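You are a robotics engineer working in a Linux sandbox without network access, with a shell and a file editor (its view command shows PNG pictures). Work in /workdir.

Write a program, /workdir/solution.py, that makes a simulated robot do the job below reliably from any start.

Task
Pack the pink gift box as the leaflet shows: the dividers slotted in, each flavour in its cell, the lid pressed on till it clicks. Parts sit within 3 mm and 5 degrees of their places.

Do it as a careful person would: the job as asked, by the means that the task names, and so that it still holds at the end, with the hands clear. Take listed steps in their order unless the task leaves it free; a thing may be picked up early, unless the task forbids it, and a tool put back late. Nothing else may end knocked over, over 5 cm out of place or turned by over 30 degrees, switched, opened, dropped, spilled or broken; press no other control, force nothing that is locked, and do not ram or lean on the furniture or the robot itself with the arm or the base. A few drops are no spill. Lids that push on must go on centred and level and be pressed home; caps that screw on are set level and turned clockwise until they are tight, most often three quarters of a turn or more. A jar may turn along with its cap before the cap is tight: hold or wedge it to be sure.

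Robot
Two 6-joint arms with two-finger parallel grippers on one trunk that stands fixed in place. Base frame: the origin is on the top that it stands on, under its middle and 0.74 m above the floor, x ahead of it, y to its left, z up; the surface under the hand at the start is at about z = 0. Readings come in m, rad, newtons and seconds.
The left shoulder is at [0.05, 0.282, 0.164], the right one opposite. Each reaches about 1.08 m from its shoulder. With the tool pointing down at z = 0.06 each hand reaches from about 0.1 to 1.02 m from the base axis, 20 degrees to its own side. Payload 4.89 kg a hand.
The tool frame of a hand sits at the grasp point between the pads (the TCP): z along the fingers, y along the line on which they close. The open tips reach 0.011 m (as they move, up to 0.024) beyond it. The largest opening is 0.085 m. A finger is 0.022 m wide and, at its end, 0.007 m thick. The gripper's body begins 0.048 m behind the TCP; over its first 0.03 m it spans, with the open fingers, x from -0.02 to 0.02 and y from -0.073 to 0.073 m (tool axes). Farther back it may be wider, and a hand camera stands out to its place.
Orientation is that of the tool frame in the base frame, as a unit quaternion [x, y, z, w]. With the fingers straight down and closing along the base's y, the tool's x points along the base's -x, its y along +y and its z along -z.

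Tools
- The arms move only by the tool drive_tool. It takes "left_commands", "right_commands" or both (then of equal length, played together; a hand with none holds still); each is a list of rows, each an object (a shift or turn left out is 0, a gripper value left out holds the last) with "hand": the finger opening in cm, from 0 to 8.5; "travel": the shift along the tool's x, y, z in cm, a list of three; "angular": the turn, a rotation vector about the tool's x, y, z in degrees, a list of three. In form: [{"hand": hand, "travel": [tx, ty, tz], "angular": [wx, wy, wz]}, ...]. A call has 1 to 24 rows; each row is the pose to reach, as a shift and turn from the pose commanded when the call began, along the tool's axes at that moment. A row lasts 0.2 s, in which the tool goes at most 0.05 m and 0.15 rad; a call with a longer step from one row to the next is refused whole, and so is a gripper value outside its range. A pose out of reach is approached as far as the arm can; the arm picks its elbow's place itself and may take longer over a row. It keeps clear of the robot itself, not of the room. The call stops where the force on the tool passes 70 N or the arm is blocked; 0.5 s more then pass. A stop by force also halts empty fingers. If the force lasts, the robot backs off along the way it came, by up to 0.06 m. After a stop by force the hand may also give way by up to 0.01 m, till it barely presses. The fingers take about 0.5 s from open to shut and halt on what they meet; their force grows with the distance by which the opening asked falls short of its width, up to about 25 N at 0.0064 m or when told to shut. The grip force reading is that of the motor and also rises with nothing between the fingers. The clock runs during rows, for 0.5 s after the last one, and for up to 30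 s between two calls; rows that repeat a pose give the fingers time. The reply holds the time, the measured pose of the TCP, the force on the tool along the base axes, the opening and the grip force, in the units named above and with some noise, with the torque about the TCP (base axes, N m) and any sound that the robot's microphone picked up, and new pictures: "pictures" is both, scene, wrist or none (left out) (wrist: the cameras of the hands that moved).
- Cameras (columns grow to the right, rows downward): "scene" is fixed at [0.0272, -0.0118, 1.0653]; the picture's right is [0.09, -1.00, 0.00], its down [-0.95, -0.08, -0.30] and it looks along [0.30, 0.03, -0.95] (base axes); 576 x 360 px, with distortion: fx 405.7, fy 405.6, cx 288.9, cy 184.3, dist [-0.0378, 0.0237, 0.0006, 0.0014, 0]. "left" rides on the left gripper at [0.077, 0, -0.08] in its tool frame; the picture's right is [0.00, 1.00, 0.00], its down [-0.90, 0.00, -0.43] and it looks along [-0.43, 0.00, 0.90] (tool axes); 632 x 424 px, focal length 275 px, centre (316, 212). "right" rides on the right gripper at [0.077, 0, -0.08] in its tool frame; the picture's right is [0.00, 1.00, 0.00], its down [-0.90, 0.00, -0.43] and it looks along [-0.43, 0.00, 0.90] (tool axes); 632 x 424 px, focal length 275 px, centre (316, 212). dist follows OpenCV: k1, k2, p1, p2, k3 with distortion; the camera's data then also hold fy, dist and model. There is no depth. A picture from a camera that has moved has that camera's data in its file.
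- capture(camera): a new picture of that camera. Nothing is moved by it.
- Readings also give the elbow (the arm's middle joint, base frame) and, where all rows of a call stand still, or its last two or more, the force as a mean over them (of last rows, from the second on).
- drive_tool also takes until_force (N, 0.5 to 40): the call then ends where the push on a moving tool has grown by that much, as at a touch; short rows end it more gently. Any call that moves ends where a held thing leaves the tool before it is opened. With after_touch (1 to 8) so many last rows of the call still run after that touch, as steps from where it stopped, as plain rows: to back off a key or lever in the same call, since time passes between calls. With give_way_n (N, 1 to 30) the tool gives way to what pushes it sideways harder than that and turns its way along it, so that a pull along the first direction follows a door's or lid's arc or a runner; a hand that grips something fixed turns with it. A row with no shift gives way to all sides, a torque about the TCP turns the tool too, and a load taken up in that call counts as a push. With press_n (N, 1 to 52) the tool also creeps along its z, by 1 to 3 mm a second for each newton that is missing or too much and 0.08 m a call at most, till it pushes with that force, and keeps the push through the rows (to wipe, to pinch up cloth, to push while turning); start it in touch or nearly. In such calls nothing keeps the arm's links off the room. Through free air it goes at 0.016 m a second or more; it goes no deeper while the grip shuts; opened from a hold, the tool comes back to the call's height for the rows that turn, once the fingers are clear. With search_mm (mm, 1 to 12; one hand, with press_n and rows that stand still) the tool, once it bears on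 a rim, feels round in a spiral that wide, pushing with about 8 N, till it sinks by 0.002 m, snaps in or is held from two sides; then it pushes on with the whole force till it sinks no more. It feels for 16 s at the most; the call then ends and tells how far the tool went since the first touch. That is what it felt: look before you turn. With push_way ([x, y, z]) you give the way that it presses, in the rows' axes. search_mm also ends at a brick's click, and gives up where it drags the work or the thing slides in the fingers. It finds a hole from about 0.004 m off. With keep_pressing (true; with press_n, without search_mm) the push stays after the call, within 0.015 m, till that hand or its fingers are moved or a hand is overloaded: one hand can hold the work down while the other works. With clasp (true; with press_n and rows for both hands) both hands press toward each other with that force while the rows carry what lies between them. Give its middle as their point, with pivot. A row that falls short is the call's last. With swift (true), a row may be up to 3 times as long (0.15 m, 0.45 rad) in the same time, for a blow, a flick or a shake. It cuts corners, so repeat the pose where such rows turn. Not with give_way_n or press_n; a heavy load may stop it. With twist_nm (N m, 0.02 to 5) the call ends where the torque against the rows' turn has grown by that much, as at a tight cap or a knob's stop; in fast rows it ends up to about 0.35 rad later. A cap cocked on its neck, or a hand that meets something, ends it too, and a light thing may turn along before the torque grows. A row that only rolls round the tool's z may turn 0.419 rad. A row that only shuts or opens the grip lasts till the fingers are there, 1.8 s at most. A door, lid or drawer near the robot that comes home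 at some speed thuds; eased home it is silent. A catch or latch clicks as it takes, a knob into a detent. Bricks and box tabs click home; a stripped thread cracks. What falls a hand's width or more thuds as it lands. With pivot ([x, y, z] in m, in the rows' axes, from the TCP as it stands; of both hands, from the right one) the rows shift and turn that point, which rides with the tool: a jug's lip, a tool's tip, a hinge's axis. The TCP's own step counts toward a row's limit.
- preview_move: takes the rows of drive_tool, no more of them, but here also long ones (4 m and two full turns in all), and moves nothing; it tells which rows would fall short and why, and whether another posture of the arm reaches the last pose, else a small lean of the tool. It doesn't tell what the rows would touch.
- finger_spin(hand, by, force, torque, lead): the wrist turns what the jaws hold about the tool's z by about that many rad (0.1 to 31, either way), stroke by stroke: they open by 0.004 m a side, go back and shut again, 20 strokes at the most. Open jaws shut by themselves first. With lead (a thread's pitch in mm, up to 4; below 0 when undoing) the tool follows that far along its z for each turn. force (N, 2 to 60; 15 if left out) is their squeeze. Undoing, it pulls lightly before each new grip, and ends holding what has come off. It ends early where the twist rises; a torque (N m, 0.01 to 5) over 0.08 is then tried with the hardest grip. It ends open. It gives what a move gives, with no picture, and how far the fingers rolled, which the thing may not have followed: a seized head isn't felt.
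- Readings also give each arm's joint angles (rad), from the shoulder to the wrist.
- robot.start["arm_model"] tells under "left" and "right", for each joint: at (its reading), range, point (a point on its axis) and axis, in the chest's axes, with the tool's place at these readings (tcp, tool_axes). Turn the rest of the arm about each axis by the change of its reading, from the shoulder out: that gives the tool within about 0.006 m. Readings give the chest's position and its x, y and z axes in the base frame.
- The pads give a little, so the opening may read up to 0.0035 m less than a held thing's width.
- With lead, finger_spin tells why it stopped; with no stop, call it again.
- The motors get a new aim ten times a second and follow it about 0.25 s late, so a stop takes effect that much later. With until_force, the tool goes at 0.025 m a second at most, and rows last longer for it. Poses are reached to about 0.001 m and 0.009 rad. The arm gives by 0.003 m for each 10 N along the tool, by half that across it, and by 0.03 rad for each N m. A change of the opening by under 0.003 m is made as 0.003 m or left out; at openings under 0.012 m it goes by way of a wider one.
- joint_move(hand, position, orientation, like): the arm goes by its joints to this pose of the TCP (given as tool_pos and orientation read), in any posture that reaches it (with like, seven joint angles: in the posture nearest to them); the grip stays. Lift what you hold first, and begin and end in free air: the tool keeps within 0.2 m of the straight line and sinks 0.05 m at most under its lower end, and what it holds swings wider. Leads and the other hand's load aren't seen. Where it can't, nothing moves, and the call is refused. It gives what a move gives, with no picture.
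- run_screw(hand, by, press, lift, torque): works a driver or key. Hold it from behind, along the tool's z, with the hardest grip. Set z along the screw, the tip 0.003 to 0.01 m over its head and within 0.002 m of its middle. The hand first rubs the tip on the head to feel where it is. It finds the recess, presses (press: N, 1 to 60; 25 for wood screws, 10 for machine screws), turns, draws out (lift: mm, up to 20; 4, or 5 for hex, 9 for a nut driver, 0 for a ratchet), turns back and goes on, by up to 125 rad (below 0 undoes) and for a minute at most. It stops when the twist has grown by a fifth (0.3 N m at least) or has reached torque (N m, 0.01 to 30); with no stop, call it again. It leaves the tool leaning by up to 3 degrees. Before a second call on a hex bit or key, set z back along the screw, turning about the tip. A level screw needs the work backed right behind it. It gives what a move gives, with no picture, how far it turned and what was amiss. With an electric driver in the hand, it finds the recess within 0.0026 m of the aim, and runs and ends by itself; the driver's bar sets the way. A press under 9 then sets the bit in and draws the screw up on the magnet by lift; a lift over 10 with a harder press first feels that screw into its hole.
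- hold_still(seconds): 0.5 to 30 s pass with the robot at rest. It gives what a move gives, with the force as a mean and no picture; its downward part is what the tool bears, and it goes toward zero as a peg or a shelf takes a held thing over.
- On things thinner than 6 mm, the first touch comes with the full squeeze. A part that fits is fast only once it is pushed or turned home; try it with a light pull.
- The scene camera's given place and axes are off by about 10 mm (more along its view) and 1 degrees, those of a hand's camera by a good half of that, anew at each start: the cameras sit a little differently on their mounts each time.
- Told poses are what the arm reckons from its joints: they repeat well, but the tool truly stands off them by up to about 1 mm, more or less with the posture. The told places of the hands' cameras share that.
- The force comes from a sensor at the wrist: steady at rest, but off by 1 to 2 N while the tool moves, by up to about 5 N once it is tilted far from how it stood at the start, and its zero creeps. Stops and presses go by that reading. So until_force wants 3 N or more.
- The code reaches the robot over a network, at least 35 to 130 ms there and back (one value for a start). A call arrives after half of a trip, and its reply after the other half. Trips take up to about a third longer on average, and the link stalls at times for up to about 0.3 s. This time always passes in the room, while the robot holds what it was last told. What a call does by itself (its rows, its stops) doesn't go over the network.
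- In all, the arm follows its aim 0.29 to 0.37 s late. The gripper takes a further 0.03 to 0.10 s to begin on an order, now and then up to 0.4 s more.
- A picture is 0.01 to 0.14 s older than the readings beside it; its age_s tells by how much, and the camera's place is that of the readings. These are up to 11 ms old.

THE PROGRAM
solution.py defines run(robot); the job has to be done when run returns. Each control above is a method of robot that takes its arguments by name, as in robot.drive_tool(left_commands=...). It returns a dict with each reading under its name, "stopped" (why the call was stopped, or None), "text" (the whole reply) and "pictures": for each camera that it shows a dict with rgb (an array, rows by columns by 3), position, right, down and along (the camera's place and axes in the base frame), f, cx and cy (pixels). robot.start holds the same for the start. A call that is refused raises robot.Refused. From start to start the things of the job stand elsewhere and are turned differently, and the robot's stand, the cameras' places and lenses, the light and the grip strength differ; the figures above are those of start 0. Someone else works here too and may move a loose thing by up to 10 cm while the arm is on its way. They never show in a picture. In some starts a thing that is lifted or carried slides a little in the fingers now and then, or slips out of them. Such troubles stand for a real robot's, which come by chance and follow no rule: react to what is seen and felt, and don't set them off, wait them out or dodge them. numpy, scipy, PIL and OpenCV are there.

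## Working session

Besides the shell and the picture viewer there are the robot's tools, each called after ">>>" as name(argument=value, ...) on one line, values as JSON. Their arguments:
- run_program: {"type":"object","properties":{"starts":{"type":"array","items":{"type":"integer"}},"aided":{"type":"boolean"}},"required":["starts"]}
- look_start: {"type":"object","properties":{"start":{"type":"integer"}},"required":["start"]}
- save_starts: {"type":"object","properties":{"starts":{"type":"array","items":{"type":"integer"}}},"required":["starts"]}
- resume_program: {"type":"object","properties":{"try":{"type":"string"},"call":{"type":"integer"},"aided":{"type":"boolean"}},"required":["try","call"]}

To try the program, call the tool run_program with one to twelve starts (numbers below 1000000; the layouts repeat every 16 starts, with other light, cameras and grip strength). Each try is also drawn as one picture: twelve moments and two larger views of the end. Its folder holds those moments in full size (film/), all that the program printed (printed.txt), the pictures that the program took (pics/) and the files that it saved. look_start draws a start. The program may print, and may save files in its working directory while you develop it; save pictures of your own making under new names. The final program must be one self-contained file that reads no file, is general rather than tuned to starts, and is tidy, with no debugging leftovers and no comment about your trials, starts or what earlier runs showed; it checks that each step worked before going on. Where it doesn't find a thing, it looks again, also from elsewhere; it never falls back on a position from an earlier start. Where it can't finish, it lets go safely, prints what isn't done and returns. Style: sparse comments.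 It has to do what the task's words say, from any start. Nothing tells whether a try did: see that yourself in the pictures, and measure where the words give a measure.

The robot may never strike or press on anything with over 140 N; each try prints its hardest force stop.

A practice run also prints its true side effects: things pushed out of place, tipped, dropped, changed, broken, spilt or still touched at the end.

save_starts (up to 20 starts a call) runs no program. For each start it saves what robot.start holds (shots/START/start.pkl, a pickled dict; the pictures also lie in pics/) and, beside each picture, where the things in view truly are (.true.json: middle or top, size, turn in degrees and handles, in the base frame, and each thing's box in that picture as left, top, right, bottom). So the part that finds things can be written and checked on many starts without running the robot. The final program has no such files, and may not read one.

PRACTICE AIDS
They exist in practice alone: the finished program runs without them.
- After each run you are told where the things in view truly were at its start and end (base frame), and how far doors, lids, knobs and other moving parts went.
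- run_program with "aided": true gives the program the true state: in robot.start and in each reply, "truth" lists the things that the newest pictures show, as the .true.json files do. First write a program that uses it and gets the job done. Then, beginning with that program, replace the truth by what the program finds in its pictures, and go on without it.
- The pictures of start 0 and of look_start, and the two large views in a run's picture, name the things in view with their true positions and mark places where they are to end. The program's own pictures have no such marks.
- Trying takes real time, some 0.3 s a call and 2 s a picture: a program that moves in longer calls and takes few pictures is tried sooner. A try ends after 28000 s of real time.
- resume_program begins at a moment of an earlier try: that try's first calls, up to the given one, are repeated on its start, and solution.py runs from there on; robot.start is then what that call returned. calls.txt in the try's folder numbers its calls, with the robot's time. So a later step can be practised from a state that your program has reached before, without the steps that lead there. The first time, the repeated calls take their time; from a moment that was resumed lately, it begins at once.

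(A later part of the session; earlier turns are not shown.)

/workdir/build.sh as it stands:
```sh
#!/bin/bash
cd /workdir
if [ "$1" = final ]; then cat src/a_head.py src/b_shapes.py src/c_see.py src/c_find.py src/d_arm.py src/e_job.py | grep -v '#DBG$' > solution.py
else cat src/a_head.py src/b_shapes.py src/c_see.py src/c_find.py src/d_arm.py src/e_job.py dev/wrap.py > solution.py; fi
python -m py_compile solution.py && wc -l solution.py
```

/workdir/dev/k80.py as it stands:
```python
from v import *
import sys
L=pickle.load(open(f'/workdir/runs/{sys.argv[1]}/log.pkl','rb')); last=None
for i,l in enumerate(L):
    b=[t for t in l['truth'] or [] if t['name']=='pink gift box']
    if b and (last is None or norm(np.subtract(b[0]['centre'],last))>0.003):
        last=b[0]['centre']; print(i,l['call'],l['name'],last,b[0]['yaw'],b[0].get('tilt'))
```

>>> run_program(starts=[15,13,9,31], aided=true)

```text
start 15: the program ran to its end; ended at 340 s after 217 calls; force stops 0; side effects: none; picture: runs/038_start15/film.png
truly, at the start (base frame, m): pink gift box middle [0.281, 0.006, 0.023], turned 83.0 degrees; short teal divider middle [0.141, -0.057, 0.02], turned 4.0 degrees; long white divider middle [0.075, -0.236, 0.02], turned -61.0 degrees; pandan filled cracker middle [0.303, 0.278, 0.039], turned -55.0 degrees; vanilla filled cracker middle [0.351, 0.311, 0.039], turned -55.0 degrees; chocolate filled cracker middle [0.255, 0.245, 0.039], turned -55.0 degrees; pandan filled cracker middle [0.358, 0.199, 0.039], turned -55.0 degrees; vanilla filled cracker middle [0.405, 0.232, 0.039], turned -55.0 degrees; chocolate filled cracker middle [0.31, 0.166, 0.039], turned -55.0 degrees; clear gift box lid middle [0.393, -0.189, 0.032],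 turned -93.0 degrees; gift box leaflet middle [0.574, 0.03, 0.133], turned -90.0 degrees; divider rack middle [0.239, -0.212, 0.01], turned -88.0 degrees; cracker rack middle [0.33, 0.239, 0.012], turned -55.0 degrees
truly, at the end (base frame, m): pink gift box middle [0.283, 0.012, 0.023], turned 85.0 degrees; short teal divider middle [0.283, 0.013, 0.024], turned -5.0 degrees; long white divider middle [0.301, 0.011, 0.024], turned -96.0 degrees; long white divider middle [0.265, 0.014, 0.024], turned -95.0 degrees; pandan filled cracker middle [0.303, 0.278, 0.039], turned -55.0 degrees; vanilla filled cracker middle [0.351, 0.311, 0.039], turned -55.0 degrees; pandan filled cracker middle [0.358, 0.199, 0.039], turned -55.0 degrees; vanilla filled cracker middle [0.405, 0.232, 0.039], turned -55.0 degrees; chocolate filled cracker middle [0.31, 0.166, 0.039], turned -55.0 degrees; clear gift box lid middle [0.393, -0.189, 0.032], turned -93.0 degrees; snack box tuck flap middle [0.329, -0.69, 0.248], turned to 0.0 degrees (shut 90.0, open 0.0); snack box lid middle [0.329, -0.69, 0.143], turned to 0.0 degrees (shut 90.0, open 0.0); snack box left lid wing middle [0.329, -0.565, 0.146], turned to 0.0 degrees (shut 90.0, open 0.0); snack box right lid wing middle [0.329, -0.815, 0.146], turned to 0.0 degrees (shut 90.0, open 0.0); snack box back wall middle [0.329, -0.69, 0.036], turned to 90.0 degrees (shut 90.0, open 0.0); snack box left wall top middle [0.255, -0.586, 0.071], turned to 90.0 degrees (shut 90.0, open 0.0)
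truly, parts that move: snack box right lid wing turns from 90 (shut) to 0 (open) degrees: 0 at the start, 0 to 0 on the way, 0 at the end; snack box right wall top turns from 90 (shut) to 0 (open) degrees: 90 at the start, 90 to 90 on the way, 90 at the end; snack box left outer wall turns from 90 (shut) to 0 (open) degrees: 89.6 at the start, 89.6 to 89.6 on the way, 89.6 at the end; snack box right inner wall turns from 90 (shut) to 0 (open) degrees: 90 at the start, 90 to 90 on the way, 90 at the end; snack box left lid wing turns from 90 (shut) to 0 (open) degrees: 0 at the start, 0 to 0 on the way, 0 at the end; snack box tuck flap turns from 90 (shut) to 0 (open) degrees: 0 at the start, 0 to 0 on the way, 0 at the end; snack box lid turns from 90 (shut) to 0 (open) degrees: 0 at the start, 0 to 0 on the way, 0 at the end; snack box back wall turns from 90 (shut) to 0 (open) degrees: 90 at the start, 90 to 90 on the way, 90 at the end
[42/210] [43/213] box 0.97 [-0.15  0.18] 0.01
seated white 1.05 [ 0.73 -0.83 -0.46] [ 0.07  0.03 -0.11]
END cpu 57 real 462

start 13: the program ran to its end; ended at 392 s after 242 calls; force stops 0; side effects: none; picture: runs/038_start13/film.png
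truly, at the start (base frame, m): pink gift box middle [0.136, -0.061, 0.023], turned -95.0 degrees; short teal divider middle [0.157, -0.269, 0.025], turned 25.0 degrees; long white divider middle [0.369, -0.135, 0.02], turned 156.0 degrees; long white divider middle [0.386, -0.021, 0.02], turned -130.0 degrees; pandan filled cracker middle [0.268, 0.208, 0.039], turned -97.0 degrees; vanilla filled cracker middle [0.326, 0.201, 0.039], turned -97.0 degrees; chocolate filled cracker middle [0.211, 0.215, 0.039], turned -97.0 degrees; pandan filled cracker middle [0.257, 0.113, 0.039], turned -97.0 degrees; vanilla filled cracker middle [0.314, 0.106, 0.039], turned -97.0 degrees; chocolate filled cracker middle [0.199, 0.12, 0.039], turned -97.0 degrees; clear gift box lid middle [0.425, -0.277, 0.032], turned -98.0 degrees; gift box leaflet middle [0.615, -0.103, 0.133], turned -89.0 degrees; drink middle [0.395, -0.515, 0.02], turned -90.0 degrees; divider rack middle [0.251, -0.292, 0.01], turned -75.0 degrees
truly, at the end (base frame, m): pink gift box middle [0.137, -0.059, 0.023], turned -94.0 degrees; short teal divider middle [0.137, -0.059, 0.024], turned -4.0 degrees; long white divider middle [0.119, -0.057, 0.024], turned 86.0 degrees; long white divider middle [0.155, -0.06, 0.024], turned -94.0 degrees; pandan filled cracker middle [0.268, 0.208, 0.039], turned -97.0 degrees; vanilla filled cracker middle [0.326, 0.201, 0.039], turned -97.0 degrees; chocolate filled cracker middle [0.211, 0.215, 0.039], turned -97.0 degrees; pandan filled cracker middle [0.257, 0.113, 0.039], turned -97.0 degrees; vanilla filled cracker middle [0.314, 0.106, 0.039], turned -97.0 degrees; chocolate filled cracker middle [0.199, 0.12, 0.039], turned -97.0 degrees; clear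 gift box lid middle [0.425, -0.277, 0.032], turned -98.0 degrees; snack box tuck flap middle [0.379, -0.79, 0.248], turned to 0.0 degrees (shut 90.0, open 0.0); snack box left lid wing middle [0.379, -0.665, 0.146], turned to 0.0 degrees (shut 90.0, open 0.0); snack box lid middle [0.379, -0.79, 0.143], turned to 0.0 degrees (shut 90.0, open 0.0); snack box left wall top middle [0.305, -0.686, 0.071], turned to 90.0 degrees (shut 90.0, open 0.0); snack box left outer wall middle [0.305, -0.684, 0.036], turned to 89.6 degrees (shut 90.0, open 0.0)
truly, parts that move: snack box right wall top turns from 90 (shut) to 0 (open) degrees: 90 at the start, 90 to 90 on the way, 90 at the end; snack box left lid wing turns from 90 (shut) to 0 (open) degrees: 0 at the start, 0 to 0 on the way, 0 at the end; snack box tuck flap turns from 90 (shut) to 0 (open) degrees: 0 at the start, 0 to 0 on the way, 0 at the end; snack box lid turns from 90 (shut) to 0 (open) degrees: 0 at the start, 0 to 0 on the way, 0 at the end; snack box left wall top turns from 90 (shut) to 0 (open) degrees: 90 at the start, 90 to 90 on the way, 90 at the end; snack box left outer wall turns from 90 (shut) to 0 (open) degrees: 89.6 at the start, 89.6 to 89.6 on the way, 89.6 at the end
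[44/234] [45/237] box 1.0 [ 0.17 -0.94] 0.08
seated white 1.06 [-0.07 -0.47 -0.14] [-0.07 -0.11  0.11]
END cpu 56 real 544

start 9: the program ran to its end; ended at 486 s after 290 calls; force stops 0; side effects: none; picture: runs/038_start9/film.png
truly, at the start (base frame, m): pink gift box middle [0.244, -0.001, 0.023], turned 54.0 degrees; long white divider middle [0.302, -0.145, 0.02], turned 167.0 degrees; long white divider middle [0.437, -0.127, 0.02], turned -59.0 degrees; pandan filled cracker middle [0.242, 0.271, 0.039], turned -86.0 degrees; vanilla filled cracker middle [0.3, 0.275, 0.039], turned -86.0 degrees; chocolate filled cracker middle [0.184, 0.267, 0.039], turned -86.0 degrees; pandan filled cracker middle [0.249, 0.175, 0.039], turned -86.0 degrees; vanilla filled cracker middle [0.307, 0.179, 0.039], turned -86.0 degrees; chocolate filled cracker middle [0.191, 0.171, 0.039], turned -86.0 degrees; clear gift box lid middle [0.519, -0.323, 0.032], turned -2.0 degrees; gift box leaflet middle [0.601, 0.011, 0.133], turned -89.0 degrees; divider rack middle [0.275, -0.245, 0.01], turned -90.0 degrees; drink middle [0.395, -0.465, 0.02], turned -90.0 degrees
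truly, at the end (base frame, m): pink gift box middle [0.259, 0.014, 0.023], turned 56.0 degrees; short teal divider middle [0.259, 0.015, 0.024], turned 146.0 degrees; long white divider middle [0.244, 0.025, 0.024], turned -124.0 degrees; long white divider middle [0.275, 0.004, 0.024], turned -124.0 degrees; pandan filled cracker middle [0.242, 0.271, 0.039], turned -86.0 degrees; vanilla filled cracker middle [0.3, 0.275, 0.039], turned -86.0 degrees; vanilla filled cracker middle [0.307, 0.179, 0.039], turned -86.0 degrees; chocolate filled cracker middle [0.191, 0.171, 0.039], turned -86.0 degrees; clear gift box lid middle [0.519, -0.323, 0.032], turned -2.0 degrees; snack box tuck flap middle [0.379, -0.74, 0.248], turned to 0.0 degrees (shut 90.0, open 0.0); snack box left lid wing middle [0.379, -0.615, 0.146], turned to 0.0 degrees (shut 90.0, open 0.0); snack box lid middle [0.379, -0.74, 0.143], turned to 0.0 degrees (shut 90.0, open 0.0); snack box right lid wing middle [0.379, -0.865, 0.146], turned to 0.0 degrees (shut 90.0, open 0.0); snack box left wall top middle [0.305, -0.636, 0.071], turned to 90.0 degrees (shut 90.0, open 0.0); snack box back wall middle [0.379, -0.74, 0.036], turned to 90.0 degrees (shut 90.0, open 0.0); snack box left outer wall middle [0.305, -0.634, 0.036], turned to 89.6 degrees (shut 90.0, open 0.0)
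truly, parts that move: snack box tuck flap turns from 90 (shut) to 0 (open) degrees: 0 at the start, 0 to 0 on the way, 0 at the end; snack box left lid wing turns from 90 (shut) to 0 (open) degrees: 0 at the start, 0 to 0 on the way, 0 at the end; snack box lid turns from 90 (shut) to 0 (open) degrees: 0 at the start, 0 to 0 on the way, 0 at the end; snack box back wall turns from 90 (shut) to 0 (open) degrees: 90 at the start, 90 to 90 on the way, 90 at the end; snack box left outer wall turns from 90 (shut) to 0 (open) degrees: 89.6 at the start, 89.6 to 89.6 on the way, 89.6 at the end; snack box right lid wing turns from 90 (shut) to 0 (open) degrees: 0 at the start, 0 to 0 on the way, 0 at the end; snack box left wall top turns from 90 (shut) to 0 (open) degrees: 90 at the start, 90 to 90 on the way, 90 at the end
[49/283] [50/286] box 0.98 [0.77 0.64] 0.34
seated white 1.06 [-0.74  0.01  0.16] [-0.03 -0.06 -0.01]
END cpu 69 real 683

start 31: the program ran to its end; ended at 348 s after 209 calls; force stops 0; side effects: none; picture: runs/038_start31/film.png
truly, at the start (base frame, m): pink gift box middle [0.281, 0.006, 0.023], turned 83.0 degrees; long white divider middle [0.075, -0.236, 0.02], turned -61.0 degrees; long white divider middle [0.279, -0.211, 0.028], turned -88.0 degrees; pandan filled cracker middle [0.303, 0.278, 0.039], turned -55.0 degrees; vanilla filled cracker middle [0.351, 0.311, 0.039], turned -55.0 degrees; chocolate filled cracker middle [0.255, 0.245, 0.039], turned -55.0 degrees; pandan filled cracker middle [0.358, 0.199, 0.039], turned -55.0 degrees; vanilla filled cracker middle [0.405, 0.232, 0.039], turned -55.0 degrees; chocolate filled cracker middle [0.31, 0.166, 0.039], turned -55.0 degrees; clear gift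 box lid middle [0.393, -0.189, 0.032], turned -93.0 degrees; gift box leaflet middle [0.574, 0.03, 0.133], turned -90.0 degrees; cracker rack middle [0.33, 0.239, 0.012], turned -55.0 degrees
truly, at the end (base frame, m): pink gift box middle [0.284, 0.007, 0.023], turned 85.0 degrees; short teal divider middle [0.284, 0.007, 0.024], turned -4.0 degrees; long white divider middle [0.302, 0.006, 0.024], turned -95.0 degrees; long white divider middle [0.265, 0.008, 0.024], turned -95.0 degrees; pandan filled cracker middle [0.303, 0.278, 0.039], turned -55.0 degrees; vanilla filled cracker middle [0.351, 0.311, 0.039], turned -55.0 degrees; pandan filled cracker middle [0.358, 0.199, 0.039], turned -55.0 degrees; vanilla filled cracker middle [0.405, 0.232, 0.039], turned -55.0 degrees; chocolate filled cracker middle [0.31, 0.166, 0.039], turned -55.0 degrees; clear gift box lid middle [0.393, -0.189, 0.032], turned -93.0 degrees; snack box tuck flap middle [0.329, -0.69, 0.248], turned to 0.0 degrees (shut 90.0, open 0.0); snack box lid middle [0.329, -0.69, 0.143], turned to 0.0 degrees (shut 90.0, open 0.0); snack box left lid wing middle [0.329, -0.565, 0.146], turned to 0.0 degrees (shut 90.0, open 0.0); snack box right lid wing middle [0.329, -0.815, 0.146], turned to 0.0 degrees (shut 90.0, open 0.0); snack box back wall middle [0.329, -0.69, 0.036], turned to 90.0 degrees (shut 90.0, open 0.0); snack box left wall top middle [0.255, -0.586, 0.071], turned to 90.0 degrees (shut 90.0, open 0.0)
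truly, parts that move: snack box left lid wing turns from 90 (shut) to 0 (open) degrees: 0 at the start, 0 to 0 on the way, 0 at the end; snack box tuck flap turns from 90 (shut) to 0 (open) degrees: 0 at the start, 0 to 0 on the way, 0 at the end; snack box lid turns from 90 (shut) to 0 (open) degrees: 0 at the start, 0 to 0 on the way, 0 at the end; snack box right lid wing turns from 90 (shut) to 0 (open) degrees: 0 at the start, 0 to 0 on the way, 0 at the end; snack box back wall turns from 90 (shut) to 0 (open) degrees: 90 at the start, 90 to 90 on the way, 90 at the end; snack box left wall top turns from 90 (shut) to 0 (open) degrees: 90 at the start, 90 to 90 on the way, 90 at the end
[39/202] [40/205] box 1.0 [-0.02  0.02] 0.07
seated white 1.06 [ 0.29 -0.4  -0.26] [ 0.08  0.04 -0.1 ]
END cpu 53 real 480
```

```bash
cd /workdir; for s in 15 13 9 31; do echo "--- $s"; grep -h -o -E "lifted [0-9]+ [0-9.e-]+|(white|teal): .*|DROPPING.*" runs/038_start$s/out.txt | tr '\n' ';'; echo; (cd dev; python k80.py 038_start$s 2>&1 | tail -8); done
```

```text
--- 15
DROPPING white;white: DROPPED;lifted 160 0.0;DROPPING white;white: DROPPED;
0 7 view [0.281, 0.006, 0.023] 83.0 0
31 144 lift_out [0.283, 0.012, 0.023] 85.0 0
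--- 13
DROPPING white;white: DROPPED;lifted 165 0.0;DROPPING white;white: DROPPED;lifted 172 0.013474173;
0 7 view [0.136, -0.061, 0.023] -95.0 0
32 163 check_seat [0.137, -0.058, 0.023] -94.0 0
--- 9
DROPPING white;white: DROPPED;DROPPING white;white: DROPPED;lifted 167 0.8526732;white: the box came up with it;lifted 207 0.0;
0 7 view [0.244, -0.001, 0.023] 54.0 0
36 176 lift_out [0.247, 0.001, 0.129] 54.0 3
37 229 view [0.258, 0.012, 0.023] 56.0 0
--- 31
DROPPING white;white: DROPPED;lifted 140 0.0;DROPPING white;white: DROPPED;
0 7 view [0.281, 0.006, 0.023] 83.0 0
29 136 lift_out [0.284, 0.008, 0.023] 85.0 0
```

```bash
cd /workdir; ./build.sh final; cp solution.py final_v5.py; rm -rf src_v5; cp -r src src_v5; grep -n -E "DBG|truth|open\(|pickle|\.last\b|print\(" solution.py; grep -n "#" solution.py; python -m pyflakes solution.py 2>&1 | head; sed -n 1,80p solution.py
```

```text
1753 solution.py
1208:                print(f"{arm.side} camera: {trouble}")
1720:                print(f"{kind}: {trouble}")
1749:        print(f"Stopped, as {trouble}. Not packed: {', '.join(left)}.")
1753:        print(f"The arms are not parked: {trouble}.")
77:# ---------------------------------------------------------------- the parts
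173:# The leaflet's steps, each with the part's place in the box's frame.
183:# ---------------------------------------------------------------- seeing
408:# ---------------------------------------------------------------- finding
695:# ---------------------------------------------------------------- arms
954:# ---------------------------------------------------------------- grips
956:# How deep the fingers take a part from above, and how far from its middle they may.
1017:# ---------------------------------------------------------------- the job
1020:# Room left for whatever stands on the table: low things in the work area, tall ones to its sides.
1027:# Small shifts (x, y, yaw) to try when a part stands on the edge of its slot.
1058:    # ---- moving
1112:    # ---- looking
1310:    # ---- picking
1524:    # ---- setting down
1577:    # ---- setting in
python3.13: No module named pyflakes
"""Packs the pink gift box: teal divider, white dividers, crackers by flavour, lid."""
import collections
import copy
import itertools

import cv2
import numpy as np
from scipy import ndimage
from scipy.spatial.transform import Rotation

X, Y, Z = np.eye(3)


class Trouble(Exception):
    """A step could not be done."""


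def spin(axis, angle):
    return Rotation.from_rotvec(np.asarray(axis, float) * angle).as_matrix()


def pose(position=(0, 0, 0), axes=np.eye(3)):
    out = np.eye(4)
    out[:3, :3], out[:3, 3] = axes, position
    return out


def shift(x=0.0, y=0.0, z=0.0):
    return pose((x, y, z))


def turn(axis, angle):
    return pose(axes=spin(axis, angle))


def upright(position, yaw):
    return pose(position, spin(Z, yaw))


def pointing_down(position, yaw, lean=0.0):
    return upright(position, yaw) @ turn(Y, np.pi + lean)


def inverse(frame):
    return pose(-frame[:3, :3].T @ frame[:3, 3], frame[:3, :3].T)


def apply(frame, points):
    return np.asarray(points) @ frame[:3, :3].T + frame[:3, 3]


def yaw_of(frame):
    return np.arctan2(frame[1, 0], frame[0, 0])


def rotvec(frame):
    return Rotation.from_matrix(frame[:3, :3]).as_rotvec()


def norm(vectors):
    return np.linalg.norm(vectors, axis=-1)


def unit(vectors):
    return vectors / np.maximum(norm(vectors), 1e-12)[..., None]


def gap(a, b):
    """Distance and angle between two frames."""
    return norm(a[:3, 3] - b[:3, 3]), norm(rotvec(inverse(a) @ b))


def blend(a, b, share):
    return pose(a[:3, 3] + share * (b[:3, 3] - a[:3, 3]), a[:3, :3] @ spin(rotvec(inverse(a) @ b), share))


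# ---------------------------------------------------------------- the parts

def corners(low, high):
    return np.array(list(itertools.product(*zip(low, high))))
```

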